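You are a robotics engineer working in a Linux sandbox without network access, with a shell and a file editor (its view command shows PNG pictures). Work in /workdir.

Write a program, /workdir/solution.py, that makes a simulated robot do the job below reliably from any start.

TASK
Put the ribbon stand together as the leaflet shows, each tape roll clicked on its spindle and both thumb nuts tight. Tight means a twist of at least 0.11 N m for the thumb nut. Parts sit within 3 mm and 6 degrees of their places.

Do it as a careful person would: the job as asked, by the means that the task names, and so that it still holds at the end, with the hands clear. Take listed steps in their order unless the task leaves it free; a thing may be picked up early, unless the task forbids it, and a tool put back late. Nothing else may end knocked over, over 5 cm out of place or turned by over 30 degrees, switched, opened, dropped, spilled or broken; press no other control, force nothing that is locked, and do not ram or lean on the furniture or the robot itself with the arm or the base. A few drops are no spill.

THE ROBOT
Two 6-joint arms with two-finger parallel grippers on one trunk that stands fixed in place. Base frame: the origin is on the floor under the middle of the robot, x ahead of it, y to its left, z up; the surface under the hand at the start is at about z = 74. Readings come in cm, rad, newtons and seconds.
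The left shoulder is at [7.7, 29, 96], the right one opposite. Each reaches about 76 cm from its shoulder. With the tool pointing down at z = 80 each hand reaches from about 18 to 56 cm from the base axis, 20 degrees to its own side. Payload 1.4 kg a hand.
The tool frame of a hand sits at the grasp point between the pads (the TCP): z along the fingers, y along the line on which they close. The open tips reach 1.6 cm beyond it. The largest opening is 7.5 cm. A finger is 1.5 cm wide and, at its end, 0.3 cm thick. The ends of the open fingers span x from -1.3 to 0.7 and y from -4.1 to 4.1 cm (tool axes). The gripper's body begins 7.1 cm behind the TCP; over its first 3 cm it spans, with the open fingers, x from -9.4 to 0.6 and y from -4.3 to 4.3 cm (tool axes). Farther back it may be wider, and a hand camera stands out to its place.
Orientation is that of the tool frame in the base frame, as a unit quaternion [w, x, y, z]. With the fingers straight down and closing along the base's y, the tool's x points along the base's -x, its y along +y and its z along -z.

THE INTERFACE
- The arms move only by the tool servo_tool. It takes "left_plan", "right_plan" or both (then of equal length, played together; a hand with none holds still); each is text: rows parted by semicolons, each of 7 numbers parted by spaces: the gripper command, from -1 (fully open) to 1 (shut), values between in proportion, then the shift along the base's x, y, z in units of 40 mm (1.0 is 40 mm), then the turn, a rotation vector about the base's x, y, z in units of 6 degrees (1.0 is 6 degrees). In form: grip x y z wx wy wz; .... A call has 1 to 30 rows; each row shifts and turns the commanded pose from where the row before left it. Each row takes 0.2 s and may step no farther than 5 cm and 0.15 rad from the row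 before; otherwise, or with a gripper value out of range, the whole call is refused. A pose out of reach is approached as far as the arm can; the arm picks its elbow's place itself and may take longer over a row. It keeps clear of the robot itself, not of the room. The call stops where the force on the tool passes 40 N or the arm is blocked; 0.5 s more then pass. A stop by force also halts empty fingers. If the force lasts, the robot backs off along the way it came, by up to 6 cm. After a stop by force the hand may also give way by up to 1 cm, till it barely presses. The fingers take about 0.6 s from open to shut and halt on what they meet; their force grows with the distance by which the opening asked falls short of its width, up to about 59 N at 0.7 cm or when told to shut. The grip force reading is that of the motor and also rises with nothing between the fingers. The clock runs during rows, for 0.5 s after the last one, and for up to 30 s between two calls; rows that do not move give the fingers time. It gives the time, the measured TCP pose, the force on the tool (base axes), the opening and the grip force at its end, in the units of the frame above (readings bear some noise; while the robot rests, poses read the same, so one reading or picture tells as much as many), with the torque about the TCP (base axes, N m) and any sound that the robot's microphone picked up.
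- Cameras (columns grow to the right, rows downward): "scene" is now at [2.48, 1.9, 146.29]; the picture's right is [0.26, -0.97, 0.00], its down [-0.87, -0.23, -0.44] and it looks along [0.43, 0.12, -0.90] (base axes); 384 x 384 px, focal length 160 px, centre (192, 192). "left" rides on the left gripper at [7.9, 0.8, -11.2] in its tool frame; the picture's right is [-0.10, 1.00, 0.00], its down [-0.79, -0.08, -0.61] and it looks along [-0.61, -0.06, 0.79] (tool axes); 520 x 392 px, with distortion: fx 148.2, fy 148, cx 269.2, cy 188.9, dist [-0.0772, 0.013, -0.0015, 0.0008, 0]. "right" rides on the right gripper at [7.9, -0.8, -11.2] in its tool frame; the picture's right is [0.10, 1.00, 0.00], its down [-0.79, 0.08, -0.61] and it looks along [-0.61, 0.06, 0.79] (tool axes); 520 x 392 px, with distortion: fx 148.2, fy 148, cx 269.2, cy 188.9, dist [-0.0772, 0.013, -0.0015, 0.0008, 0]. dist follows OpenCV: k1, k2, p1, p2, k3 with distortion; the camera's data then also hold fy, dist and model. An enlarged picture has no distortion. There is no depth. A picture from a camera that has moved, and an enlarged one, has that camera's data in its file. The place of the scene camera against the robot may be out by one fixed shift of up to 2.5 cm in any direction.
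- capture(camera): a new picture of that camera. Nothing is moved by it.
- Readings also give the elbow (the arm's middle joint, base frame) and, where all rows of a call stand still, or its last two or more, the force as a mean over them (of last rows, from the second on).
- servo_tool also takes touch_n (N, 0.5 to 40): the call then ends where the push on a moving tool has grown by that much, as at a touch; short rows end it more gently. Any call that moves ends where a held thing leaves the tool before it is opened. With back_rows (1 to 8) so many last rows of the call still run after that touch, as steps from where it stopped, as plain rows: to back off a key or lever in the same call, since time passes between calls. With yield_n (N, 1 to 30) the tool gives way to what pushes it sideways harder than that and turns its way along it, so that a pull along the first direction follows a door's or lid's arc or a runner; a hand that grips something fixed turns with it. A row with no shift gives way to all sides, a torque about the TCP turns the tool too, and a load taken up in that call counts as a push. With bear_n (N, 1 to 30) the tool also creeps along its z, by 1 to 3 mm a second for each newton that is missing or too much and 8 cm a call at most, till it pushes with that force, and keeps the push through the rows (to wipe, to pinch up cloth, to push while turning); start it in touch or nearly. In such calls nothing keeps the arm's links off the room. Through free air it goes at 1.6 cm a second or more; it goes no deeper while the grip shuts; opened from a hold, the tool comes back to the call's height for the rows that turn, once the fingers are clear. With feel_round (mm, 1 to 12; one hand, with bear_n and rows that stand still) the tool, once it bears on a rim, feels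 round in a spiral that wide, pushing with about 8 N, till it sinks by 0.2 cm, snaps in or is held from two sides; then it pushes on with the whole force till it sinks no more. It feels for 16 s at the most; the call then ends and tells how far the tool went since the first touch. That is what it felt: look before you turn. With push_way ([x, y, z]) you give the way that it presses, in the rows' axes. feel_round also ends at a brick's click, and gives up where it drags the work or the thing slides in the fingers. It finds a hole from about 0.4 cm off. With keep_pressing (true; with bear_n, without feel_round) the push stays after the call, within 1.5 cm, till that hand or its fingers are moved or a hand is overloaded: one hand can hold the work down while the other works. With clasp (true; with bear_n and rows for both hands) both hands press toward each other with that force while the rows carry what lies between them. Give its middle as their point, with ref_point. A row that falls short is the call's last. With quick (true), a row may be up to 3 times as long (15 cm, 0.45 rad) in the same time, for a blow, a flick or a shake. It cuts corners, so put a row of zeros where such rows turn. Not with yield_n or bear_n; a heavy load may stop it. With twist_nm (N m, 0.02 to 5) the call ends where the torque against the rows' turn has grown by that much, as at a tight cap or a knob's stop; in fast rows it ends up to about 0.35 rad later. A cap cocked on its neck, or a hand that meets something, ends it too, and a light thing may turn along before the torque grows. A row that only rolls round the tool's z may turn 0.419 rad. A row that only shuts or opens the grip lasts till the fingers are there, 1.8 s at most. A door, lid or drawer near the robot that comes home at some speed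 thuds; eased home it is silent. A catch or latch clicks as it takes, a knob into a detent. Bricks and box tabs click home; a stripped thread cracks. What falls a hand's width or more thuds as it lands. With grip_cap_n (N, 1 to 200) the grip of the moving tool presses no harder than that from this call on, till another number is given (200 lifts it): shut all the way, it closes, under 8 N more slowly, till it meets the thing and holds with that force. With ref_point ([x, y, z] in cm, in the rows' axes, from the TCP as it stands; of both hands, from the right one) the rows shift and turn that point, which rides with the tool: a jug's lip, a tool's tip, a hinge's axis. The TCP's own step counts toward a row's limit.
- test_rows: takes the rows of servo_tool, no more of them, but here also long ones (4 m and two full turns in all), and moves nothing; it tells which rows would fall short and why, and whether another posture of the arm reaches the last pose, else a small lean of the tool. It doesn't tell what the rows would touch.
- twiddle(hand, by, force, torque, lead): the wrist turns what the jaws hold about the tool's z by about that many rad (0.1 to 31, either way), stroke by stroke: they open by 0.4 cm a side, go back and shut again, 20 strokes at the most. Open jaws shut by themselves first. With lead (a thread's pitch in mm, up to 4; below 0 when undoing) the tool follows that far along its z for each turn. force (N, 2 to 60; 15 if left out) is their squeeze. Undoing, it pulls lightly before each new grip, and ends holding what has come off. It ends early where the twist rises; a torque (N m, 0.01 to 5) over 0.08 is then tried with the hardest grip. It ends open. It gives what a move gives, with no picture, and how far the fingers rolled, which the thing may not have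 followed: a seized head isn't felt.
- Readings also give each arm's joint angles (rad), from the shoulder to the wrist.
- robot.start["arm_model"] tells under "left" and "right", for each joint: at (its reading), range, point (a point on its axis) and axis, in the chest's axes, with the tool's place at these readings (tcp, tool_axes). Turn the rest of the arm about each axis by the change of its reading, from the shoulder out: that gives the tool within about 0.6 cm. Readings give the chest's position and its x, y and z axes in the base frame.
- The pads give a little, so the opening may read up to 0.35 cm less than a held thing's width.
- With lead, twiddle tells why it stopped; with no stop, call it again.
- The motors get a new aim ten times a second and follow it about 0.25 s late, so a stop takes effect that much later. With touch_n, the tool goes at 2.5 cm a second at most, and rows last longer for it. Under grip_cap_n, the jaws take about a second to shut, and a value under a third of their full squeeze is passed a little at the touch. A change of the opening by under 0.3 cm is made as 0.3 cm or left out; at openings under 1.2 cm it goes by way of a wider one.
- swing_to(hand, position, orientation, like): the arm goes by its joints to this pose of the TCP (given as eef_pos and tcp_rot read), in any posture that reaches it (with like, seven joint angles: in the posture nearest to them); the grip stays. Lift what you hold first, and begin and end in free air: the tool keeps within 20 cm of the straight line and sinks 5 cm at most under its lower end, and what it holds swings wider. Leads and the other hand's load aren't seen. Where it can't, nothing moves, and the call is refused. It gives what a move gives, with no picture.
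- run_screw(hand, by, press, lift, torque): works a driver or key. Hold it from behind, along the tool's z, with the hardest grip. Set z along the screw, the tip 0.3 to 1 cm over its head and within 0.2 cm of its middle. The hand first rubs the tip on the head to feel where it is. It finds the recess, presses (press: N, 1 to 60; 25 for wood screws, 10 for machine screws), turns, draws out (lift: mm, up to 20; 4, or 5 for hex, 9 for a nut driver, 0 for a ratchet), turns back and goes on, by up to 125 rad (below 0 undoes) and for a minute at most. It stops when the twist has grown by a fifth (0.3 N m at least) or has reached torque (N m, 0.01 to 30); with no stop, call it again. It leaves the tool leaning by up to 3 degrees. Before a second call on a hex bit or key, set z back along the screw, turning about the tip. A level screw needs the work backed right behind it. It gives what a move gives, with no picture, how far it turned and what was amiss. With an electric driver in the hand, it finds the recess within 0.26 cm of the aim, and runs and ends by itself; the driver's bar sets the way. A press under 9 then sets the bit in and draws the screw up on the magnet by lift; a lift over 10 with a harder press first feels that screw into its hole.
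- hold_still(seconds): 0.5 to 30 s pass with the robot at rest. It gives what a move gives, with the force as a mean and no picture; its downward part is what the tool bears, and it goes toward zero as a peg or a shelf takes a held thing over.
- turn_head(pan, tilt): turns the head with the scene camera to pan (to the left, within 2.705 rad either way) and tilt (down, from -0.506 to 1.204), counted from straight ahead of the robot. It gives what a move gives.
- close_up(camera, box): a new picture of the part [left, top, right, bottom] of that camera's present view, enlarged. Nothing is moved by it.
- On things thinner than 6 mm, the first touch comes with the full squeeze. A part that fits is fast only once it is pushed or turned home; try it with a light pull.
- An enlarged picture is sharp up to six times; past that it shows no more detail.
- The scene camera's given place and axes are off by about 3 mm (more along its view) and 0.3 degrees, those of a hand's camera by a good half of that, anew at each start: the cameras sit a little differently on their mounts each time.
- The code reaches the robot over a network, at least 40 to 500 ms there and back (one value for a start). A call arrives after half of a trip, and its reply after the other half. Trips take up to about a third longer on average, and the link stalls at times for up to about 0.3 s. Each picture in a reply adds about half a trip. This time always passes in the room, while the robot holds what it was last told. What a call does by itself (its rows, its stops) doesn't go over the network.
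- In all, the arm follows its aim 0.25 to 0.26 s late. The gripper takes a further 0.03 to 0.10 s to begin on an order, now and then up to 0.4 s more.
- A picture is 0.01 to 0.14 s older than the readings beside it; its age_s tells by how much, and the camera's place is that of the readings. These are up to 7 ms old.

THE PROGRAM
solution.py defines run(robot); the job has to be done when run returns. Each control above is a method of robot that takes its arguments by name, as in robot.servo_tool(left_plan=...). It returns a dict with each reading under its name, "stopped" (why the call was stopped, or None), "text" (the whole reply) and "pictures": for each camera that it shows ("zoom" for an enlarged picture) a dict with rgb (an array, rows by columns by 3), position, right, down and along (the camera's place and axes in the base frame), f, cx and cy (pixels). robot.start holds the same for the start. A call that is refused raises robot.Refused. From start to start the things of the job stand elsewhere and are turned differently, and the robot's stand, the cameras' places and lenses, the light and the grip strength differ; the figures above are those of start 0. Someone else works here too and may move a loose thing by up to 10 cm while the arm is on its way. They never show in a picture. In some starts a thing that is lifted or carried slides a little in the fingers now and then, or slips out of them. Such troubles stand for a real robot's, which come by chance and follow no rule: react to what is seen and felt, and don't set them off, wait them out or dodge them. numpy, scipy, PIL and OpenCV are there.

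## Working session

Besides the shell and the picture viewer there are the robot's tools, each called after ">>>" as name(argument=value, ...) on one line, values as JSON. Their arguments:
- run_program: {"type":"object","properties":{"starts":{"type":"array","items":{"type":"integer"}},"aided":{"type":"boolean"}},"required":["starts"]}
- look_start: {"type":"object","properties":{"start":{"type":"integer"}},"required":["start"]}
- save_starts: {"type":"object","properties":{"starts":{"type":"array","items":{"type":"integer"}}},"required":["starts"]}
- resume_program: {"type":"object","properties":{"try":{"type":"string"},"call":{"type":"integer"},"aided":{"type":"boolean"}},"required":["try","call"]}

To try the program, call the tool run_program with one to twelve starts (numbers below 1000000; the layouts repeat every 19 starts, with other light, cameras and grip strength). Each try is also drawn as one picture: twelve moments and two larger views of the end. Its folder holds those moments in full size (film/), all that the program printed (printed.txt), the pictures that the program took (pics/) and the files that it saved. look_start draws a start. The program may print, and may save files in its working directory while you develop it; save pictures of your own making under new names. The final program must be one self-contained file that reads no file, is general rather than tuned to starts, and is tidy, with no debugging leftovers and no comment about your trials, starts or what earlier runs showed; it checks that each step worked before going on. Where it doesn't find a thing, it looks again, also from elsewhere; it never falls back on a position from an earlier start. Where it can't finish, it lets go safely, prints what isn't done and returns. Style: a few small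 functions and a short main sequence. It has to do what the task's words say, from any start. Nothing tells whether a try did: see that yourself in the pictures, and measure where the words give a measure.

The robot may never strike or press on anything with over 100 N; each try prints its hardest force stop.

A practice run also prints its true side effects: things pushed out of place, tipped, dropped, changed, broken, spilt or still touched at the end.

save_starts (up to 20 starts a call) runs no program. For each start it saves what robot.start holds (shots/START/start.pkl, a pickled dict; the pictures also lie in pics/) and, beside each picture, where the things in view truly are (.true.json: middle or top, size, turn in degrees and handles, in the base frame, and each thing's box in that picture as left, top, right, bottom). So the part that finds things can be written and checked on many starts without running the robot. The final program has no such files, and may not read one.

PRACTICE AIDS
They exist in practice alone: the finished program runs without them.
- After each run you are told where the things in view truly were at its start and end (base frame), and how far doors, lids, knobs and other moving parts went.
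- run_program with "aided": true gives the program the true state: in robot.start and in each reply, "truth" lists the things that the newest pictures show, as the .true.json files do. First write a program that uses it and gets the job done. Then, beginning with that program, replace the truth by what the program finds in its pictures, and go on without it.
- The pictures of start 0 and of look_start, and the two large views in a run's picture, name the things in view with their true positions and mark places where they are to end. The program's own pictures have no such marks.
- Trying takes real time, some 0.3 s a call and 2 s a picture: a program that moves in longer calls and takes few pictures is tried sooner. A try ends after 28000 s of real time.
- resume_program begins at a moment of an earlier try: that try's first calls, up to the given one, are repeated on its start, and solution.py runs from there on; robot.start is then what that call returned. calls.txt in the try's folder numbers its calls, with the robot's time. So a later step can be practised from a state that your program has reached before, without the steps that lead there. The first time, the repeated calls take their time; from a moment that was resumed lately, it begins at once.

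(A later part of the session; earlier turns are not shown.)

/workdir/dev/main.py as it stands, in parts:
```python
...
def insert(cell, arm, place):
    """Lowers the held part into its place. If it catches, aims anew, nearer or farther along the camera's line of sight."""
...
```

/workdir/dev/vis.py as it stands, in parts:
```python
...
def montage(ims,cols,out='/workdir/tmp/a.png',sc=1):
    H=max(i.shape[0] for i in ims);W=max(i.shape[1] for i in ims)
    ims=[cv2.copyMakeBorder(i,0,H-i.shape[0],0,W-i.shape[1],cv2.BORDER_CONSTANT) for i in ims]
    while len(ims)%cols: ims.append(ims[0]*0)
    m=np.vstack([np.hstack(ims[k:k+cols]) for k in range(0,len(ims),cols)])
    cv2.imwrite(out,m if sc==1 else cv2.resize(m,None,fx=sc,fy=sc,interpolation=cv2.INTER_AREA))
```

>>> run_program(starts=[1,6,3,16,7,9,11,13], aided=true)

```text
start 1: the program ran to its end; ended at 294 s after 272 calls; force stops 0; side effects: none; picture: runs/045_start1/film.png
truly, at the start (base frame, cm): ribbon stand base middle [39.5, -0.5, 78.3], turned -92.0 degrees; stand cheek middle [49.0, -20.7, 77.7], turned -94.0 degrees; stand cheek middle [48.7, -24.8, 77.7], turned -94.0 degrees; stand cheek middle [48.3, -29.0, 77.7], turned -94.0 degrees; tear bar middle [40.0, -25.2, 76.5], turned -94.0 degrees; tape spindle middle [35.5, -20.8, 77.0], turned -94.0 degrees; tape spindle middle [35.0, -28.3, 77.0], turned -94.0 degrees; pink ribbon spool middle [24.7, 20.1, 75.1], turned -43.0 degrees; gold ribbon spool middle [53.8, 17.6, 75.1], turned -79.0 degrees; purple ribbon spool middle [41.9, 23.0, 75.1], turned -143.0 degrees; teal ribbon spool middle [41.4, 32.5, 75.1], turned 16.0 degrees; spacer ring middle [29.5, -20.4, 77.0], turned -94.0 degrees; spacer ring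 middle [29.0, -27.9, 77.0], turned -94.0 degrees; red tape roll middle [26.9, 8.4, 74.9], turned -87.0 degrees; green tape roll middle [26.4, -8.9, 74.9], turned -110.0 degrees; thumb nut middle [55.1, 9.7, 74.9], turned 99.0 degrees
truly, at the end (base frame, cm): ribbon stand base middle [39.5, -0.5, 78.3], turned -92.0 degrees; stand cheek middle [39.6, 10.7, 78.1], turned -92.0 degrees; stand cheek middle [39.5, 7.2, 78.2], turned -92.0 degrees; stand cheek middle [39.3, 4.9, 78.6], turned -92.0 degrees; tear bar middle [40.0, -25.2, 76.5], turned -94.0 degrees; tape spindle middle [35.5, -20.9, 77.0], turned -94.0 degrees; tape spindle middle [35.0, -28.3, 77.0], turned -94.0 degrees; pink ribbon spool middle [24.7, 20.1, 75.1], turned -43.0 degrees; gold ribbon spool middle [53.8, 17.6, 75.1], turned -79.0 degrees; purple ribbon spool middle [41.9, 23.0, 75.1], turned -143.0 degrees; teal ribbon spool middle [41.4, 32.5, 75.1], turned 16.0 degrees; spacer ring middle [29.5, -20.4, 77.0], turned -94.0 degrees; spacer ring middle [29.0, -27.9, 77.0], turned -94.0 degrees; red tape roll middle [26.9, 8.4, 74.9], turned -87.0 degrees; green tape roll middle [26.4, -8.9, 74.9], turned -110.0 degrees; thumb nut middle [55.1, 9.7, 74.9], turned 99.0 degrees
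  return _methods._mean(a, axis=axis, dtype=dtype,
  ret = um.true_divide(
Stopped: no hand can get at the cheek 3. Not done: cheek 3, bar 1, red roll, green roll, pink spool, gold spool, ring 1, ring 2, purple spool, teal spool, nut 1, nut 2.

start 6: the program ran to its end; ended at 2487 s after 1821 calls; force stops 0; side effects: none; picture: runs/045_start6/film.png
truly, at the start (base frame, cm): ribbon stand base middle [40.5, 1.0, 78.3], turned -90.0 degrees; stand cheek middle [47.3, -17.5, 77.7], turned -91.0 degrees; stand cheek middle [47.3, -21.7, 77.7], turned -91.0 degrees; stand cheek middle [47.2, -25.9, 77.7], turned -91.0 degrees; tear bar middle [38.7, -22.6, 76.5], turned -91.0 degrees; tape spindle middle [33.9, -18.5, 77.0], turned -91.0 degrees; tape spindle middle [33.8, -26.0, 77.0], turned -91.0 degrees; pink ribbon spool middle [44.6, 23.5, 75.1], turned 146.0 degrees; gold ribbon spool middle [55.8, 7.8, 75.1], turned 173.0 degrees; purple ribbon spool middle [34.7, 31.4, 75.1], turned 113.0 degrees; teal ribbon spool middle [60.9, 29.7, 75.1], turned -2.0 degrees; spacer ring middle [27.9, -18.4, 77.0], turned -91.0 degrees; spacer ring middle [27.8, -25.9, 77.0], turned -91.0 degrees; red tape roll middle [22.4, 26.8, 74.9], turned -89.0 degrees; green tape roll middle [23.8, 2.8, 74.9], turned -83.0 degrees; thumb nut middle [36.5, 19.2, 74.9], turned 82.0 degrees
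truly, at the end (base frame, cm): ribbon stand base middle [40.5, 1.0, 78.3], turned -90.0 degrees; stand cheek middle [40.1, 12.2, 78.1], turned -90.0 degrees; stand cheek middle [40.1, 8.6, 78.1], turned -90.0 degrees; stand cheek middle [40.1, 5.0, 78.1], turned -90.0 degrees; tear bar middle [35.5, 8.6, 80.0], turned -90.0 degrees; tape spindle middle [42.3, 10.5, 80.2], turned 0.0 degrees; tape spindle middle [42.3, 6.9, 80.2], turned 180.0 degrees; pink ribbon spool middle [41.1, -0.7, 77.3], turned 100.0 degrees; gold ribbon spool middle [41.0, -8.2, 77.3], turned 158.0 degrees; purple ribbon spool middle [41.0, -0.9, 80.3], turned 156.0 degrees; teal ribbon spool middle [41.0, -8.2, 80.3], turned -9.0 degrees; spacer ring middle [41.1, -0.8, 78.8], turned 22.0 degrees; spacer ring middle [41.0, -8.1, 78.8], turned -97.0 degrees; red tape roll middle [42.3, 10.5, 80.2], turned 180.0 degrees; green tape roll middle [42.3, 6.9, 80.2], turned 180.0 degrees; thumb nut middle [36.5, 19.2, 74.9], turned 82.0 degrees
Stopped: the nut 1 or its place was not found. Not done: nut 1, nut 2.

start 3: the program ran to its end; ended at 1551 s after 1160 calls; force stops 0; side effects: none; picture: runs/045_start3/film.png
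truly, at the start (base frame, cm): ribbon stand base middle [40.5, 6.0, 78.3], turned -90.0 degrees; stand cheek middle [44.5, -14.2, 77.7], turned -87.0 degrees; stand cheek middle [44.7, -18.4, 77.7], turned -87.0 degrees; stand cheek middle [44.9, -22.6, 77.7], turned -87.0 degrees; tear bar middle [36.2, -19.7, 76.5], turned -87.0 degrees; tape spindle middle [31.2, -16.0, 77.0], turned -87.0 degrees; tape spindle middle [31.5, -23.5, 77.0], turned -87.0 degrees; pink ribbon spool middle [41.8, 25.6, 75.1], turned 112.0 degrees; gold ribbon spool middle [48.2, 35.6, 75.1], turned 55.0 degrees; purple ribbon spool middle [26.4, 25.9, 75.1], turned 65.0 degrees; teal ribbon spool middle [26.1, 35.2, 75.1], turned 58.0 degrees; spacer ring middle [25.2, -16.2, 77.0], turned -87.0 degrees; spacer ring middle [25.5, -23.7, 77.0], turned -87.0 degrees; red tape roll middle [24.9, 11.1, 74.9], turned 41.0 degrees; green tape roll middle [20.6, 0.4, 74.9], turned -110.0 degrees; thumb nut middle [53.1, 9.9, 74.9], turned -113.0 degrees
truly, at the end (base frame, cm): ribbon stand base middle [40.5, 6.0, 78.3], turned -90.0 degrees; stand cheek middle [40.1, 17.2, 78.1], turned -90.0 degrees; stand cheek middle [40.1, 13.6, 78.1], turned -90.0 degrees; stand cheek middle [40.1, 10.0, 78.1], turned -90.0 degrees; tear bar middle [35.5, 13.6, 80.0], turned -90.0 degrees; tape spindle middle [42.3, 15.3, 80.2], turned 0.0 degrees; tape spindle middle [42.3, 11.8, 80.2], turned 180.0 degrees; pink ribbon spool middle [41.0, 4.2, 77.3], turned 8.0 degrees; gold ribbon spool middle [41.0, -3.2, 77.3], turned -50.0 degrees; purple ribbon spool middle [40.9, 4.2, 80.3], turned -23.0 degrees; teal ribbon spool middle [41.0, -3.3, 80.3], turned -76.0 degrees; spacer ring middle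 [41.0, 4.3, 78.8], turned -73.0 degrees; spacer ring middle [41.0, -3.1, 78.8], turned 40.0 degrees; red tape roll middle [42.3, 15.3, 80.2], turned 0.0 degrees; green tape roll middle [42.3, 11.8, 80.2], turned 180.0 degrees; thumb nut middle [41.0, 4.2, 83.1], turned 45.0 degrees

start 16: the program ran to its end; ended at 1943 s after 1352 calls; force stops 0; side effects: none; picture: runs/045_start16/film.png
truly, at the start (base frame, cm): ribbon stand base middle [38.9, 13.8, 78.3], turned -98.0 degrees; stand cheek middle [42.7, -8.5, 77.7], turned -91.0 degrees; stand cheek middle [42.6, -12.7, 77.7], turned -91.0 degrees; stand cheek middle [42.5, -16.9, 77.7], turned -91.0 degrees; tear bar middle [34.0, -13.5, 76.5], turned -91.0 degrees; tape spindle middle [29.2, -9.4, 77.0], turned -91.0 degrees; tape spindle middle [29.1, -16.9, 77.0], turned -91.0 degrees; pink ribbon spool middle [36.0, 43.5, 75.1], turned -84.0 degrees; gold ribbon spool middle [55.1, 37.8, 75.1], turned -146.0 degrees; purple ribbon spool middle [37.4, 33.6, 75.1], turned 154.0 degrees; teal ribbon spool middle [56.9, 14.1, 75.1], turned -77.0 degrees; spacer ring middle [23.2, -9.2, 77.0], turned -91.0 degrees; spacer ring middle [23.1, -16.7, 77.0], turned -91.0 degrees; red tape roll middle [22.6, 15.6, 74.9], turned 159.0 degrees; green tape roll middle [21.9, 5.2, 74.9], turned -147.0 degrees; thumb nut middle [25.7, 23.7, 74.9], turned -64.0 degrees
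truly, at the end (base frame, cm): ribbon stand base middle [38.9, 13.8, 78.3], turned -98.0 degrees; stand cheek middle [40.0, 24.9, 78.1], turned -98.0 degrees; stand cheek middle [39.5, 21.4, 78.1], turned -98.0 degrees; stand cheek middle [39.0, 17.8, 78.1], turned -98.0 degrees; tear bar middle [34.9, 22.0, 80.0], turned 82.0 degrees; tape spindle middle [41.9, 22.8, 80.2], turned -8.0 degrees; tape spindle middle [41.5, 19.4, 80.2], turned -7.0 degrees; pink ribbon spool middle [39.1, 11.9, 77.3], turned 148.0 degrees; gold ribbon spool middle [38.1, 4.6, 77.3], turned -52.0 degrees; purple ribbon spool middle [39.2, 11.8, 80.3], turned 54.0 degrees; teal ribbon spool middle [38.1, 4.6, 80.3], turned -176.0 degrees; spacer ring middle [39.1, 11.9, 78.8], turned -158.0 degrees; spacer ring middle [38.1, 4.6, 78.8], turned -53.0 degrees; red tape roll middle [41.9, 22.8, 80.2], turned -8.0 degrees; green tape roll middle [41.5, 19.4, 80.2], turned 173.0 degrees; thumb nut middle [39.2, 11.9, 83.1], turned -113.0 degrees

start 7: the program ran to its end; ended at 1106 s after 934 calls; force stops 0; side effects: none; picture: runs/045_start7/film.png
truly, at the start (base frame, cm): ribbon stand base middle [45.8, 0.0, 78.3], turned -92.0 degrees; stand cheek middle [54.0, -20.0, 77.7], turned -95.0 degrees; stand cheek middle [53.6, -24.2, 77.7], turned -95.0 degrees; stand cheek middle [53.2, -28.3, 77.7], turned -95.0 degrees; tear bar middle [44.9, -24.4, 76.5], turned -95.0 degrees; tape spindle middle [40.5, -19.9, 77.0], turned -95.0 degrees; tape spindle middle [39.8, -27.4, 77.0], turned -95.0 degrees; pink ribbon spool middle [40.1, 24.5, 75.1], turned -161.0 degrees; gold ribbon spool middle [34.6, 36.4, 75.1], turned 63.0 degrees; purple ribbon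 spool middle [53.1, 27.0, 75.1], turned 60.0 degrees; teal ribbon spool middle [61.7, 9.9, 75.1], turned -132.0 degrees; spacer ring middle [34.6, -19.4, 77.0], turned -95.0 degrees; spacer ring middle [33.9, -26.8, 77.0], turned -95.0 degrees; red tape roll middle [31.8, 5.2, 74.9], turned -154.0 degrees; green tape roll middle [31.4, -5.3, 74.9], turned -87.0 degrees; thumb nut middle [29.5, 15.4, 74.9], turned 15.0 degrees
truly, at the end (base frame, cm): ribbon stand base middle [35.5, 1.3, 78.3], turned -103.0 degrees; stand cheek middle [37.7, 12.3, 78.1], turned -104.0 degrees; stand cheek middle [36.9, 8.8, 78.1], turned -103.0 degrees; stand cheek middle [36.1, 5.2, 78.1], turned -103.0 degrees; tear bar middle [32.4, 9.8, 80.0], turned -103.0 degrees; tape spindle middle [39.4, 9.9, 80.2], turned -13.0 degrees; tape spindle middle [38.6, 6.4, 80.2], turned 167.0 degrees; pink ribbon spool middle [35.6, -0.6, 77.3], turned 97.0 degrees; gold ribbon spool middle [33.9, -7.8, 77.3], turned -145.0 degrees; purple ribbon spool middle [35.6, -0.6, 80.3], turned 18.0 degrees; teal ribbon spool middle [33.9, -7.9, 80.3], turned 127.0 degrees; spacer ring middle [35.6, -0.7, 78.8], turned -75.0 degrees; spacer ring middle [33.9, -7.9, 78.8], turned 39.0 degrees; red tape roll middle [39.4, 9.9, 80.2], turned 167.0 degrees; green tape roll middle [38.6, 6.4, 80.2], turned -13.0 degrees; thumb nut middle [33.9, -7.8, 83.1], turned -73.0 degrees

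start 9: the program ran to its end; ended at 3762 s after 2267 calls; force stops 0; side effects: none; picture: runs/045_start9/film.png
truly, at the start (base frame, cm): ribbon stand base middle [45.5, 6.0, 78.3], turned -90.0 degrees; stand cheek middle [48.3, -12.4, 77.7], turned -90.0 degrees; stand cheek middle [48.3, -16.6, 77.7], turned -90.0 degrees; stand cheek middle [48.3, -20.8, 77.7], turned -90.0 degrees; tear bar middle [39.7, -17.6, 76.5], turned -90.0 degrees; tape spindle middle [34.9, -13.6, 77.0], turned -90.0 degrees; tape spindle middle [34.9, -21.1, 77.0], turned -90.0 degrees; pink ribbon spool middle [60.2, 30.2, 75.1], turned -136.0 degrees; gold ribbon spool middle [25.3, 33.5, 75.1], turned -57.0 degrees; purple ribbon spool middle [34.4, 36.0, 75.1], turned -96.0 degrees; teal ribbon spool middle [50.7, 25.6, 75.1], turned -83.0 degrees; spacer ring middle [28.9, -13.6, 77.0], turned -90.0 degrees; spacer ring middle [28.9, -21.1, 77.0], turned -90.0 degrees; red tape roll middle [31.2, 11.1, 74.9], turned -102.0 degrees; green tape roll middle [25.8, 0.5, 74.9], turned -144.0 degrees; thumb nut middle [55.3, 0.5, 74.9], turned 88.0 degrees
truly, at the end (base frame, cm): ribbon stand base middle [36.3, 7.5, 78.3], turned -80.0 degrees; stand cheek middle [33.9, 18.5, 78.1], turned -80.0 degrees; stand cheek middle [34.5, 14.9, 78.1], turned -80.0 degrees; stand cheek middle [35.2, 11.4, 78.1], turned -80.0 degrees; tear bar middle [30.0, 14.1, 80.0], turned -80.0 degrees; tape spindle middle [36.5, 17.0, 80.2], turned -170.0 degrees; tape spindle middle [37.1, 13.6, 80.2], turned -170.0 degrees; pink ribbon spool middle [37.1, 5.8, 77.3], turned 3.0 degrees; gold ribbon spool middle [38.4, -1.5, 77.3], turned 162.0 degrees; purple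 ribbon spool middle [37.1, 5.8, 80.3], turned -176.0 degrees; teal ribbon spool middle [38.3, -1.5, 80.3], turned 122.0 degrees; spacer ring middle [37.1, 5.9, 78.8], turned -120.0 degrees; spacer ring middle [38.3, -1.5, 78.8], turned 40.0 degrees; red tape roll middle [36.5, 17.0, 80.2], turned -170.0 degrees; green tape roll middle [37.1, 13.6, 80.2], turned -170.0 degrees; thumb nut middle [37.1, 5.8, 83.1], turned 9.0 degrees
  return _methods._mean(a, axis=axis, dtype=dtype,
  ret = um.true_divide(
Stopped: the nut 2 or its place was not found. Not done: nut 2.

start 11: the program ran to its end; ended at 461 s after 416 calls; force stops 0; side effects: none; picture: runs/045_start11/film.png
truly, at the start (base frame, cm): ribbon stand base middle [44.3, 5.0, 78.3], turned -91.0 degrees; stand cheek middle [46.5, -13.9, 77.7], turned -93.0 degrees; stand cheek middle [46.3, -18.1, 77.7], turned -93.0 degrees; stand cheek middle [46.1, -22.3, 77.7], turned -93.0 degrees; tear bar middle [37.7, -18.6, 76.5], turned -93.0 degrees; tape spindle middle [33.1, -14.4, 77.0], turned -93.0 degrees; tape spindle middle [32.7, -21.9, 77.0], turned -93.0 degrees; pink ribbon spool middle [63.4, 35.7, 75.1], turned 66.0 degrees; gold ribbon spool middle [46.9, 25.7, 75.1], turned -165.0 degrees; purple ribbon spool middle [29.3, 15.9, 75.1], turned 158.0 degrees; teal ribbon spool middle [58.0, 3.3, 75.1], turned -55.0 degrees; spacer ring middle [27.1, -14.1, 77.0], turned -93.0 degrees; spacer ring middle [26.7, -21.6, 77.0], turned -93.0 degrees; red tape roll middle [34.6, 25.3, 74.9], turned 0.0 degrees; green tape roll middle [27.8, 0.7, 74.9], turned 172.0 degrees; thumb nut middle [26.1, 25.6, 74.9], turned -100.0 degrees
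truly, at the end (base frame, cm): ribbon stand base middle [39.9, 7.5, 78.3], turned -91.0 degrees; stand cheek middle [39.8, 18.7, 78.1], turned -92.0 degrees; stand cheek middle [39.6, 15.1, 78.1], turned -92.0 degrees; stand cheek middle [39.6, 11.5, 78.1], turned -92.0 degrees; tear bar middle [35.4, -0.3, 77.7], turned 88.0 degrees; tape spindle middle [33.1, -14.4, 77.0], turned -93.0 degrees; tape spindle middle [32.7, -21.9, 77.0], turned -93.0 degrees; pink ribbon spool middle [63.4, 35.7, 75.1], turned 66.0 degrees; gold ribbon spool middle [46.9, 25.7, 75.1], turned -165.0 degrees; purple ribbon spool middle [29.3, 15.9, 75.1], turned 158.0 degrees; teal ribbon spool middle [58.0, 3.3, 75.1], turned -55.0 degrees; spacer ring middle [27.1, -14.1, 77.0], turned -93.0 degrees; spacer ring middle [26.7, -21.6, 77.0], turned -93.0 degrees; red tape roll middle [34.6, 25.3, 74.9], turned 0.0 degrees; green tape roll middle [27.8, 0.7, 74.9], turned 172.0 degrees; thumb nut middle [26.1, 25.6, 74.9], turned -100.0 degrees
Stopped: no hand can get at the bar 1. Not done: bar 1, red roll, green roll, pink spool, gold spool, ring 1, ring 2, purple spool, teal spool, nut 1, nut 2.

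start 13: the program ran to its end; ended at 1543 s after 1207 calls; force stops 0; side effects: rs nut is still touched; picture: runs/045_start13/film.png
truly, at the start (base frame, cm): ribbon stand base middle [40.5, 1.0, 78.3], turned -90.0 degrees; stand cheek middle [44.5, -16.9, 77.7], turned -88.0 degrees; stand cheek middle [44.6, -21.1, 77.7], turned -88.0 degrees; stand cheek middle [44.7, -25.3, 77.7], turned -88.0 degrees; tear bar middle [36.0, -22.4, 76.5], turned -88.0 degrees; tape spindle middle [31.1, -18.5, 77.0], turned -88.0 degrees; tape spindle middle [31.3, -26.0, 77.0], turned -88.0 degrees; pink ribbon spool middle [57.1, 28.5, 75.1], turned 40.0 degrees; gold ribbon spool middle [44.7, 22.4, 75.1], turned 150.0 degrees; purple ribbon spool middle [36.1, 24.3, 75.1], turned 3.0 degrees; teal ribbon spool middle [53.3, -2.8, 75.1], turned 83.0 degrees; spacer ring middle [25.1, -18.6, 77.0], turned -88.0 degrees; spacer ring middle [25.3, -26.1, 77.0], turned -88.0 degrees; red tape roll middle [23.3, 24.1, 74.9], turned -55.0 degrees; green tape roll middle [22.6, -4.6, 74.9], turned 1.0 degrees; thumb nut middle [21.3, 14.7, 74.9], turned -35.0 degrees
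truly, at the end (base frame, cm): ribbon stand base middle [37.8, 5.0, 78.3], turned -80.0 degrees; stand cheek middle [35.5, 16.0, 78.1], turned -81.0 degrees; stand cheek middle [36.1, 12.4, 78.1], turned -81.0 degrees; stand cheek middle [36.8, 8.9, 78.1], turned -81.0 degrees; tear bar middle [31.6, 11.7, 80.0], turned 99.0 degrees; tape spindle middle [37.9, 14.6, 80.2], turned -170.0 degrees; tape spindle middle [38.6, 11.0, 80.2], turned -170.0 degrees; pink ribbon spool middle [38.6, 3.4, 77.3], turned -146.0 degrees; gold ribbon spool middle [40.0, -4.0, 77.3], turned 24.0 degrees; purple ribbon spool middle [38.6, 3.3, 80.3], turned 71.0 degrees; teal ribbon spool middle [39.9, -4.0, 80.3], turned 20.0 degrees; spacer ring middle [38.6, 3.4, 78.8], turned -171.0 degrees; spacer ring middle [39.9, -4.0, 78.8], turned 40.0 degrees; red tape roll middle [37.9, 14.6, 80.2], turned 10.0 degrees; green tape roll middle [38.6, 11.0, 80.2], turned 12.0 degrees; thumb nut middle [21.3, 14.7, 74.9], turned -35.0 degrees
Stopped: the nut 1 can't be handed over. Not done: nut 1, nut 2.
```

```bash
cd /workdir; sh tmp/ev.sh 045 | sed -E 's/RECOG ([a-z]+ ?[0-9a-z]*) q \[[01]\.[0-9]? +0\.[0-9]? +0\.[0-9]? *\][^t]*tilt [0-9]+/x/g; s/RECOG/R/g; s/DROPPED/DROP/g' | cut -c1-2200
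```

```text
## 045_start1
[135 cheek 3] DROP cheek 3 1.0 [41.26 3.71 83.46] R cheek 3 q [0.3 0.3 1.7] #29 [39.8 4.9 79.4] tilt 31 x x R cheek 3 q [1.1 1.8 1.8] #38 [39.9 5.6 79. ] tilt 30 218 FAIL:no hand can get at the cheek 3 228 FAIL:no hand can get at the cheek 3 235 FAIL:no hand can get at the cheek 3 242 FAIL:no hand can get at the cheek 3 249 FAIL:no hand can get at the cheek 3 256 FAIL:no hand can get at the cheek 3 263 FAIL:no hand can get at the cheek 3 END 283.1
## 045_start11
[80 cheek 1] DROP cheek 1 1.0 [41.27 17.59 83.67] R cheek 1 q [1.7 1.7 1.8] #15 [40.4 17.5 78.6] tilt 1 [158 cheek 2] DROP cheek 2 0.6 [42.96 0.38 83.59] 182 SLID cheek 2 [ 0.5 0.4 -2.4 0.7 -3. -1.5] w [238 cheek 3] w w w w w [324 bar 1] DROP bar 1 0.8 [35.9 5.31 89.55] R bar 1 q [1.6 1.6 1.6] #74 [35.5 -1.3 77.9] tilt 179 361 FAIL:no hand can get at the bar 1 372 FAIL:no hand can get at the bar 1 379 FAIL:no hand can get at the bar 1 386 FAIL:no hand can get at the bar 1 393 FAIL:no hand can get at the bar 1 400 FAIL:no hand can get at the bar 1 407 FAIL:no hand can get at the bar 1 END 447.7
## 045_start13
[195 bar 1] DROP bar 1 0.3 [31.48 -9.75 89.9 ] R bar 1 q [0.9 1.7 1.6] #43 [28.6 -11.2 75.3] tilt 80 249 FAIL:the right arm can't get through 291 SLID bar 1 [ 0.5 0.7 0. 0.9 0.2 -9.8] w [331 red] w snap DROP red roll 0.0 [31.25 -18.13 80.86] R red roll q [1.9 1.9 1.9] #70 [31.9 -18.4 77. ] tilt 0 [496 green] snap DROP green roll 0.6 [31.98 8.32 82.94] R green roll q [1.6 1.8 1.5] #92 [24.1 8.3 76.9] tilt 90 [811 purple] DROP purple spool 1.0 [39.4 2.98 87.86] R purple spool q [1.8 1.7 1.8] #140 [39.4 3.1 80. ] tilt 1 [929 nut 1] thud DROP nut 1 0.3 [33.51 5.4 89.75] R nut 1 q [1.7 1.7 1.4] #161 [33.4 2.4 77.4] tilt 89 982 FAIL:the nut 1 can't be handed over 1031 FAIL:the fingers don't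 get down to the nut 1 1063 FAIL:the fingers don't get down to the nut 1 1095 FAIL:the fingers don't get down to the nut 1 1127 FAIL:the fingers don't get down to the nut 1 1153 FAIL:the nut 1 can't be handed over R nut 1 q [1.5 1.6 1.7] #183 [25.5 -2.1 75.7] tilt 86 1196 FAIL:the nut 1 can't be handed over END 1540.6
## 045_start16
[0 g] T:body [39 g] R nut 2 q [1.8 1.8 1.9] #11 [19.8 24.1 74.8] tilt 8 [148 cheek 3] DROP cheek 3 0.8 [33.03 -5.55 83.89] R nut 2 q [1.9 1.8 1.7] #37 [19.8 24.1 74.7] tilt 0 R cheek 3 q [1.6 1.9 1.9] #40 [33.1 -1.4 76.2] tilt 68 218 FAIL:the left arm can't get through R nut 2 q [1.9 1.9 1.9] #46 [20. 24. 74.7] tilt 0 263 FAIL:the cheek 3 is not between the fingers R nut 2 q [1.8 1.7 1.3] #53 [19.9 23.9 74.6] tilt 0 R cheek 3 q [1.8 1.9 1.9] #56 [46.5 37.7 74.5] tilt 89 [422 bar 1] thud DROP bar 1 0.6 [36.08 8.92 88.87] R nut 2 q [1.8 1.8 1.9] #78 [19.9 24. 74.7] tilt 0 R bar 1 q [1.5 1.5 1.6] #81 [33.3 5.7 76.8] tilt 89 485 FAIL:the left arm can't get through R nut 2 q [1.9 1.8 1.7] #87 [20. 24.1 74.6] tilt 0 R bar 1 q [1.7 1.6 0.9] #90 [29.7 38. 74.1] tilt 90 [599 red] snap DROP red roll 0.0 [30.17 -9.21 80.3 ] R red roll q [1.9 1.9 1.9] #112 [29.6 -10.1 76.7] tilt 1 R nut 2 q [1.8 1.8 1.9] #115 [20.1 24.3 74.7] tilt 1 [745 green] snap DROP green roll 1.0 [28.16 31.75 81.42] T:body R green roll q [1.8 1.9 1.8] #147 [26.1 25.5 75.6] tilt 14 R nut 2 q [1.9 1.9 1.8] #150 [19.9 24.1 74.8] tilt 1 840 FAIL:the fingers don't get down to the green roll R nut 2 q [1.8 1.9 1.9] #155 [20.1 24.1 74.8] tilt 0 868 FAIL:the fingers don't get down to the green roll R nut 2 q [1.8 1.9 1.9] #160 [19.8 23.9 74.7] tilt 1 904 SLID green roll [-0.5 0. 0. 0.4 -0.5 -1.2] [1049 ring 2] DROP ring 2 1.0 [39.18 3.92 86.56] R nut 1 q [1.9 1.9 1.9] #197 [28.5 21.8 74.9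] tilt 1 R nut 2 q [1.8 1.9 1.9] #200 [19.9 24.1 74.8] tilt 0 R ring 2 q [1.8 1.8 1.8] #203 [39.3 3.9 78.8] tilt 0 [1273 nut 2] thud DROP nut 2 0.6 [31.47 11.83 87.36] R nut 2 q [1.5 1.9 1.7] #240 [28.3 8.9 74.5] tilt 1 w END 1940.4
## 045_start3
[40 cheek 1] DROP cheek 1 0.3 [43.55 -4.15 85.51] R cheek 1 q [1.8 1.8 1.8] #13 [43. -3.9 79.7] tilt 1 [128 cheek 2] 153 SLID cheek 2 [-0.1 0.1 -0.6 -1. 5.8 0.3] [162 cheek 3] DROP cheek 3 0.3 [44.03 -12.3 84.97] R cheek 3 q [1.8 1.8 1.8] #43 [40.6 -9.6 76.5] tilt 85 [358 red] DROP red roll 1.0 [31.34 -15.59 83. ] R red roll q [2. 1.9 1.9] #75 [31.3 -15.7 78.2] tilt 14 snap DROP red roll 1.0 [30.55 42.25 81.42] x R red roll q [1.9 1.9 1.9] #89 [32.7 55.4 75.8] tilt 15 [703 ring 1] thud DROP ring 1 0.3 [29.93 -9.1 89.1 ] R ring 1 q [1.5 1.7 1.7] #135 [29.3 -9.2 74.3] tilt 0 [789 ring 2] thud DROP ring 2 0.8 [38.06 -6.89 87.16] R ring 2 q [0.9 1.2 1.7] #148 [38. -6.9 76.7] tilt 0 [941 nut 1] DROP nut 1 0.0 [52.6 10.43 78.45] R nut 1 q [0. 1.8 1.6] #177 [52.8 10.6 74.7] tilt 0 R nut 1 q [0.8 1.1 0.9] #180 [55.6 58.5 80.4] tilt 89 R nut 1 q [1.9 1.8 1.9] #183 [52.8 10.5 74.8] tilt 0 [1056 nut 2] DROP nut 2 1.0 [40.64 -2.32 87.17] R nut 2 q [0.8 1.7 0.9] #196 [39.9 -2.5 83.1] tilt 39 R nut 2 q [0.9 0.9 1.9] #199 [39.6 -2.2 82.8] tilt 40 w END 1548.3
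## 045_start6
[157 bar 1] DROP bar 1 0.6 [36.07 -6.49 88.68] R bar 1 q [1.4 1. 1.5] #37 [35.9 -4.6 78.1] tilt 2 212 SLID bar 1 [-0.4 -0.3 -0.4 -2.8 1.2 -1.3] [230 red] snap DROP red roll 1.0 [30.25 40.36 81.41] R red roll q [1.9 1.9 1.9] #58 [31.5 37.8 75.6] tilt 1 [390 green] DROP green roll 0.8 [31.27 -20.61 85.52] R green roll q [1.7 1.9 1.9] #74 [32.6 -20.7 76.8] tilt 0 snap DROP green roll 0.0 [31.68 -26.62 80.4 ] R green roll q [1.9 1.8 1.9] #85 [32.2 -26.8 77.3] tilt 0 508 STOP:the held thing left the tool 508 FAIL:the left arm was stopped on its way R green roll q [1.8 1.8 1.8] #90 [24.3 44.6 75.8] tilt 165 T:joint 4 at its end (1 i [661 ring 1] 671 FAIL:the ring 1 is not where it was R ring 1 q [1.8 1.7 1.8] #120 [27.9 -18.9 77.2] tilt 33 thud DROP ring 1 0.3 [31.74 -13.88 89.06] T:body R ring 1 q [1.8 1.8 1.8] #125 [29.4 -9.6 74.2] tilt 0 [838 teal] thud DROP teal spool 0.3 [54.65 17.14 88.05] R teal spool q [1.7 1.7 1.7] #156 [54.4 16.4 75.6] tilt 20 [939 nut 1] DROP nut 1 1.0 [40.78 -1.59 87.48] R nut 1 q [0.8 1.5 0.6] #169 [40.6 -1.5 83.9] tilt 28 R nut 1 q [0.8 0.9 1.8] #172 [40.7 -1.4 83.1] tilt 1 x x x x 1058 FAIL:the nut 1 or its place was not found R nut 1 q [1.1 1.5 0.7] #187 [40.8 -1.5 83.3] tilt 179 x x x x x R nut 1 q [0. 0.7 1.5] #205 [40.9 -1.4 83.4] tilt 179 1169 FAIL:the nut 1 or its place was not found x R nut 1 q [0.6 1.6 0.9] #211 [41. -1. 83.1] tilt 38 x x x x x x 1293 FAIL:the nut 1 or its place was not found x x x x x x x 1406 FAIL:the nut 1 or its place was not found R nut 1 q [0.3 0.9 1.5] #253 [41.1 -2. 82.4] tilt 25 x x x x x x 1513 FAIL:the nut 1 or its place was not found x x x x x x x x R nut 1 q [0.6 0. 1.8] #298 [40.8 -1.4 83. ] tilt 1 x 1658 FAIL:the nut 1 or its place was not found x x x x R nut 1 q [0. 0.] #316 [40.7 -1.6 86.3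] tilt 0 x R nut 1 q [0.] #321 [40.7 -1.6 86.3] tilt 0 x x x 1811 FAIL:the nut 1 or its place was not found END 2484.7
## 045_start7
[258 bar 1] 277 SLID bar 1 [-0.5 0.3 -0.3 0.1 1.2 1.2] w [299 red] snap DROP red roll 0.6 [39.12 21.85 83.67] R red roll q [1.8 1.9 1.8] #68 [36.8 22.1 75.5] tilt 15 [458 green] snap 511 STOP:the held thing left the tool thud 511 FAIL:the right arm was stopped on its way R green roll q [1.8 1.7 1.7] #100 [39.8 -26.5 77.2] tilt 15 578 SLID green roll [-0.5 0.1 0.1 -0.4 -0.4 0.1] [879 nut 2] END 1103.4
## 045_start9
[42 site_base] 73 FAIL:the nut 2 is not where it was R nut 2 q [1.9 1.8 1.8] #17 [38.3 24.4 74.4] tilt 0 [133 cheek 1] 153 SLID cheek 1 [-0.5 -0.1 0.1 -0.7 1.8 0.2] [526 pink] DROP pink spool 1.0 [37.68 6.66 87.71] R pink spool q [1.3 1.7 1.4] #97 [39. 9.3 78.9] tilt 63 591 FAIL:the pink spool can't be handed over [656 gold] DROP gold spool 0.6 [33.5 12.67 87.64] x x x R gold spool q [0. 0.] #122 [33.6 12.7 86.5] tilt 0 x x x x 779 FAIL:the gold spool or its place was not found x x x x x x x x R gold spool q [0.4 0.3 1. ] #160 [64.8 -44.3 77.1] tilt 69 895 FAIL:the gold spool or its place was not found x x x R gold spool q [0.5 -0.3 1.4] #172 [37.8 14. 77.3] tilt 32 R gold spool q [0. 0.5 1.4] #175 [40.7 9. 76.1] tilt 19 R gold spool q [0.1 1.3 0.1] #178 [32.9 6.3 78.5] tilt 20 x x 1001 FAIL:the gold spool or its place was not found x x R gold spool q [0.3 -0. 0.9] #193 [64.7 -44.8 76.1] tilt 32 x x x x x 1111 FAIL:the gold spool or its place was not found T:body x x x x T:body x x x R gold spool q [1.8 1.8 1.6] #232 [32.4 12.6 81.9] tilt 25 [1463 nut 2] T:joint 6 at its end (1 i thud DROP nut 2 0.8 [38.51 4.56 88.06] x R nut 2 q [1.8 1.7 1.7] #289 [59.2 -8.2 74.4] tilt 2 1536 SLID nut 2 [-0.4 -0.5 0.5 4.9 -1.2 -2.1] w w w w w w w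 w w w 1653 FAIL:the nut 2 does not go in 1696 SLID nut 2 [-0.6 -0.2 0.5 0.5 -5.1 -0.3] w w w w w w w w w w 1810 FAIL:the nut 2 does not go in w off[1.36, 0.0] 1867 FAIL:the nut 2 is not in its place x R nut 2 q [-0. 0. 1.3] #393 [43.3 4.5 75.1] tilt 99 R nut 2 q [0.6 0.3 1.1] #396 [65.9 62.7 76.5] tilt 88 x 1940 FAIL:the nut 2 or its place was not found R nut 2 q [0. 1.2 0. ] #402 [40.3 4.6 75.4] tilt 82 x x T:body x R nut 2 q [0.] #414 [39.1 -1.5 83.1] tilt 0 x 2025 FAIL:the nut 2 or its place was not found R nut 2 q [0.8 1.1 0. ] #418 [41. 3.4 76.7] tilt 116 R nut 2 q [1.6 0. 1.9] #421 [40.3 3. 77. ] tilt 8 R nut 2 q [0.6 0.2 1.2] #424 [60. 55.8 82.7] tilt 86 x x x x 2129 FAIL:the nut 2 or its place was not found R nut 2 q [0. 1.1 0. ] #439 [40.8 4.1 75.9] tilt 91 x x T:body x x x x x x 2257 FAIL:the nut 2 or its place was not found END 3756.4
```

```bash
cd /workdir && cat > tmp/lg.sh <<'E'
#!/bin/sh
# lg.sh RUN_START from to [width]
awk -v a=$2 -v b=$3 '$1>=a && $1<=b' /workdir/runs/$1/out.txt | sed -E 's/^ *([0-9]+) +[0-9.]+ +/\1 /; s/ +/ /g; s/\[ /[/g; s/ \]/]/g; s/([-[ ])0\./\1./g; s/ lead \[\. \. \. \. \. \.\]//; s/hand out of reach, approached as far as the arm can//' | cut -c1-${4:-170}
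E
sh tmp/lg.sh 045_start13 236 256 140; echo; sh tmp/lg.sh 045_start16 196 250 130 | grep -v "fit#\|lower"; echo; sh tmp/lg.sh 045_start13 966 1032 150 | grep -v cross
```

```text
238 lower [4] left -.03 err [.05 -.12 .03 .06 .16 -.1] F[2.6 2.1 .5] lead [. -.1 -.2 -.4 -. -.3]
239 fit#47 bar 1 .74 d [. .03 -.05 -.07 -.08 .07] | true [28.0, -11.1, 75.3] y-41 t81 err [.76 -.18 -.12]
242 lower [3] left -.02 err [.09 .05 .02 -.16 .02 -.01] F[.2 1.1 .7] lead [-.1 -.1 -.3 -.7 . -.2]
243 pick [11] [27.35 -9.89 76.13] yaw 138 tilt 9 F[.1 -.9 .9] w 2.93
243 hold_out right
249 FAILED the right arm can't get through
249 recover 
249 set_aside right
249 put_down right 
252 cross [1] right err [.03 .05 -.54 -.11 -.34 .71] q [51. 32. 106. 42. 90. -52.]
253 fit#48 bar 1 .86 d [-.19 -.01 .01 -.15 .48 .24] | true [29.4, -7.3, 79.3] y-77 t89 err [.73 -.1 -.07]

197 RECOG cheek 3 q [1.6 1.9 1.9] #40 [33.1 -1.4 76.2] tilt 68
197 take_stock [28] base[40.2 13.3] tray[36. -14.2] red roll[23.9 15.3] green roll[23. 4.9] pink spool[38. 43.2] gold spool[57.2 3
197 pick left cheek 3 
198 cross [1] right err [.01 -.24 .18 -.57 -.54 .16] q [-44. 3. 97. 80. 90. -44.]
199 cross [1] left err [-.07 -.19 -.16 .55 -.22 .06] q [60. 52. 67. 72. 110. 47.]
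212 pick [15] [28.62 -.83 77.11] yaw -17 tilt 25 F[-1.1 -.3 .8] w 4.32
212 hold_out left
218 FAILED the left arm can't get through
218 recover 
218 set_aside left
218 put_down left 
222 cross [2] left err [.04 -.06 -.07 .32 -.02 .09] q [-10. 39. 92. 49. 90. -89.]
231 take_stock 
232 cross [1] left err [-.35 -.19 -.45 -.77 .26 .69] q [-44. 3. 96. 80. 90. -45.]
239 hunt nut 2
240 cross [1] left err [.19 .01 .05 .25 -1.13 -.86] q [-41. -7. 125. 69. 57. -100.]
243 cross [1] left err [-.16 .01 .06 1.12 .05 .76] q [46. 12. 98. 75. 95. -50.]
246 cross [1] left err [.08 .12 -.04 .1 -.83 .65] q [24. -3. 125. 57. 91. 56.]
248 RECOG nut 2 q [1.9 1.9 1.9] #46 [20. 24. 74.7] tilt 0
248 take_stock [17] base[40.2 13.2] tray[36. -14.2] red roll[23.9 15.3] green roll[23. 4.9] pink spool[38. 43.2] gold spool[57.2 3
248 pick left cheek 3 
249 cross [1] left err [.13 .02 .02 .07 -.34 -.71] q [-9. 37. 91. 52. 90. -81.]

968 fit#161 nut 1 .90 d [-. . . . -. .] 
968 fit#162 nut 1 .85 d [-. . -. -. . .] 
968 fit#163 nut 1 .62 d [-. -. -. -. -. .] 
968 RECOG nut 1 q [1.7 1.7 1.4] #161 [33.4 2.4 77.4] tilt 89
968 take_stock [18] base[38.5 5.1] tray[38.1 -22.4] nut 1[33.4 1.6] nut 2[22. 14.8] yaw -80.1
968 pick right nut 1 
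971 fit#164 nut 1 .64 d [-.05 -.06 .3 -.23 -.24 -.47] 
976 lower [5] left -.10 err [.04 .09 .1 .32 -.03 .09] F[-.1 -.5 .9] lead [.2 . .1 .5 -.2 -.2]
977 fit#165 nut 1 .72 d [.15 -.14 -.04 -.1 .11 -.34] 
979 lower [2] left .03 err [-.04 .03 -.03 -.01 . .1] F[-.7 -.1 .1] lead [.3 . .1 .7 -.2 -.1]
980 lower [1] left .03 err [-.02 .01 -.03 -.08 -.04 -.01] F[-.3 . 1.1] lead [.2 .1 .1 .6 -.2 -.1]
981 lower [1] left -.05 err [.03 .01 .05 .01 . .1] F[-.6 -.3 .4] lead [.2 .1 .1 .6 -.2 .]
982 pick [14] [33.2 2. 78.52] yaw 96 tilt 37 F[-.2 -.3 .1] w 2.81
982 hold_out right
982 FAILED the nut 1 can't be handed over
982 recover 
982 set_aside right
982 put_down right 
987 fit#166 nut 1 .63 d [.09 -.05 .01 .12 -.02 .32] 
987 fit#167 nut 1 .63 d [.1 -.04 .6 -.44 .2 .19] 
987 fit#168 nut 1 .60 d [.1 -.04 1.2 -.4 .08 .18] 
987 fit#169 nut 1 .56 d [.12 -.02 1.74 -2.9 -1.82 -1.29] 
990 lower [3] left .01 err [.06 -.09 -.01 -.15 .06 .04] F[3.3 1. -.1] lead [-. .1 -.1 -.2 .1 .1]
994 lower [4] left .59 err [-.07 .08 -.66 -.02 .17 .2] F[.3 .8 2.1] lead [-.2 . -.4 -.4 .5 .5]
996 take_stock 
1006 take_stock [10] base[38.5 5.1] tray[38. -22.4] nut 1[55.3 -13.9] nut 2[22. 14.8] yaw -80.1
1006 pick right nut 1 
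1009 fit#170 nut 1 .60 d [.12 -.17 -.38 -.28 -.26 -.99] 
1014 lower [5] left -.19 err [.12 .03 .19 .04 -.67 -.01] F[2. .1 .1] lead [-. -. -.1 -.2 -.3 .1]
1015 fit#171 nut 1 .66 d [-.04 .03 .07 -.02 -.1 .12] 
1018 lower [3] left -.01 err [-.08 -.01 .01 .32 .28 .08] F[.1 -.1 -.7] lead [-.2 -.1 -.2 .3 .3 .1]
1027 lower [9] left .10 err [.01 .05 -.2 -.59 .06 .04] F[-.2 -1.1 1.4] lead [. .3 -.4 -.8 -.7 .6]
1031 lower [4] left .56 err [-.22 -.2 -.87 -.24 .4 -.2] F[1.9 -.6 -.4] lead [-. .1 -.6 -.4 . -.]
1031 FAILED the fingers don't get down to the nut 1
1031 recover 
```

```bash
cd /workdir && python3 - <<'E'
import sys,cv2; sys.path.insert(0,'dev'); from vis import montage
L=[('045_start1',39),('045_start1',40),('045_start11',74),('045_start13',161),('045_start13',168),('045_start9',291),('045_start9',295),('045_start9',297),('045_start9',421)]
montage([cv2.imread(f'runs/{r}/ov/{n:04d}.jpg')[:,:520] for r,n in L],3,sc=0.9)
E
sh tmp/lg.sh 045_start9 1520 1575 150 | grep -v cross
```

```text
1520 fit#293 nut 2 .82 d [-.03 .2 -.01 -.12 .21 1.48] 
1529 lower [9] left .16 err [-.01 -.11 -.22 .05 .01 -.26] F[-8.9 -3.3 3.2] lead [.3 -.1 -.4 .7 -.2 -.5]
1530 pick [17] [59.34 -7.68 75.64] yaw 2 tilt 31 F[-3. -1. 1.7] w 2.89
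1530 insert right 
1536 fit#294 nut 2 .67 d [-.37 -.48 .53 4.95 -1.21 -2.06] 
1536 fit#295 nut 2 .54 d [-.27 -.05 .72 .74 .35 -.46] 
1536 SLID nut 2 [-.4 -.5 .5 4.9 -1.2 -2.1]
1536 fit#296 base .77 d [.08 -.11 .07 .63 .47 .32] | true [36.3, 7.5, 78.3] y-80 t0 err [.63 .17 .07]
1542 lower [6] left -.02 err [.09 -.09 .02 -.01 .05 -.11] F[-.8 .6 -.1] lead [. -.2 -.5 -.6 .7 -.7]
1543 fit#297 nut 2 .65 d [-.01 -.04 .04 -.13 -.18 -.19] 
1543 fit#298 nut 2 .73 d [-.02 -.04 .63 -.12 -.13 -.11] 
1543 fit#299 nut 2 .70 d [-.01 -.02 1.22 -.1 -.33 -.48] 
1543 fit#300 base .76 d [.01 .06 -.04 .1 -.07 -.02] | true [36.3, 7.5, 78.3] y-80 t0 err [.63 .23 .03]
1551 lower [8] left .36 err [.15 -.02 -.37 .09 -.1 -.15] F[.1 .1 .3] lead [-.1 -.4 -.3 -.7 .8 -.9]
1554 lower [3] left 1.36 err [.1 .12 -1.48 -.19 -.26 .38] F[-.6 .9 .3] lead [.1 -.2 -.4 -.6 .3 -.7]
1555 wiggle [1] .7 [39.58 -.72 84.31] yaw 73 tilt 27 F[-2.1 -1.1 .3]
1557 lower [2] left 1.34 err [-.16 -.48 -1.39 -1.12 .88 .04] F[-1.8 -1.3 .4] lead [-.2 -.4 -.4 -.8 .7 -.8]
1558 wiggle [1] 1.1 [39.39 -.26 84.31] yaw 73 tilt 28 F[1.7 1.7 1.]
1560 lower [2] left 1.30 err [-.04 -.87 -1.4 -1.87 1.4 -.28] F[1.4 .6 -.3] lead [-.1 -.5 -.4 -.9 .8 -1.]
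1564 fit#301 nut 2 .62 d [-.02 -.08 .11 -.43 .52 .17] 
1564 fit#302 nut 2 .60 d [-.02 -.11 .73 -.52 .53 -.1] 
1564 fit#303 nut 2 .67 d [-.07 -.09 1.34 -.03 1.43 1.55] 
1564 fit#304 base .74 d [.16 -.2 .08 .49 .48 -.34] | true [36.3, 7.5, 78.3] y-80 t0 err [.8 .04 .08]
1568 lower [4] left -.09 err [-.02 .03 .09 .09 .06 .17] F[-.4 -.7 .9] lead [-.3 -.1 -.7 -.6 .6 .4]
1569 fit#305 nut 2 .68 d [-.01 .08 -.12 -.08 -.17 -.21] 
1569 fit#306 nut 2 .70 d [.01 .11 .46 -.06 -.37 1.89] 
1569 fit#307 nut 2 .64 d [-.01 .13 1.05 .04 -.15 2.15] 
1569 fit#308 base .77 d [-.08 .16 -.07 .26 -.1 .22] | true [36.3, 7.5, 78.3] y-80 t0 err [.71 .18 .01]
1574 lower [5] left .35 err [-.15 -.07 -.37 -.1 .31 -.23] F[-1. -.1 -1.3] lead [-.3 .1 -.3 -.3 .8 .5]
```

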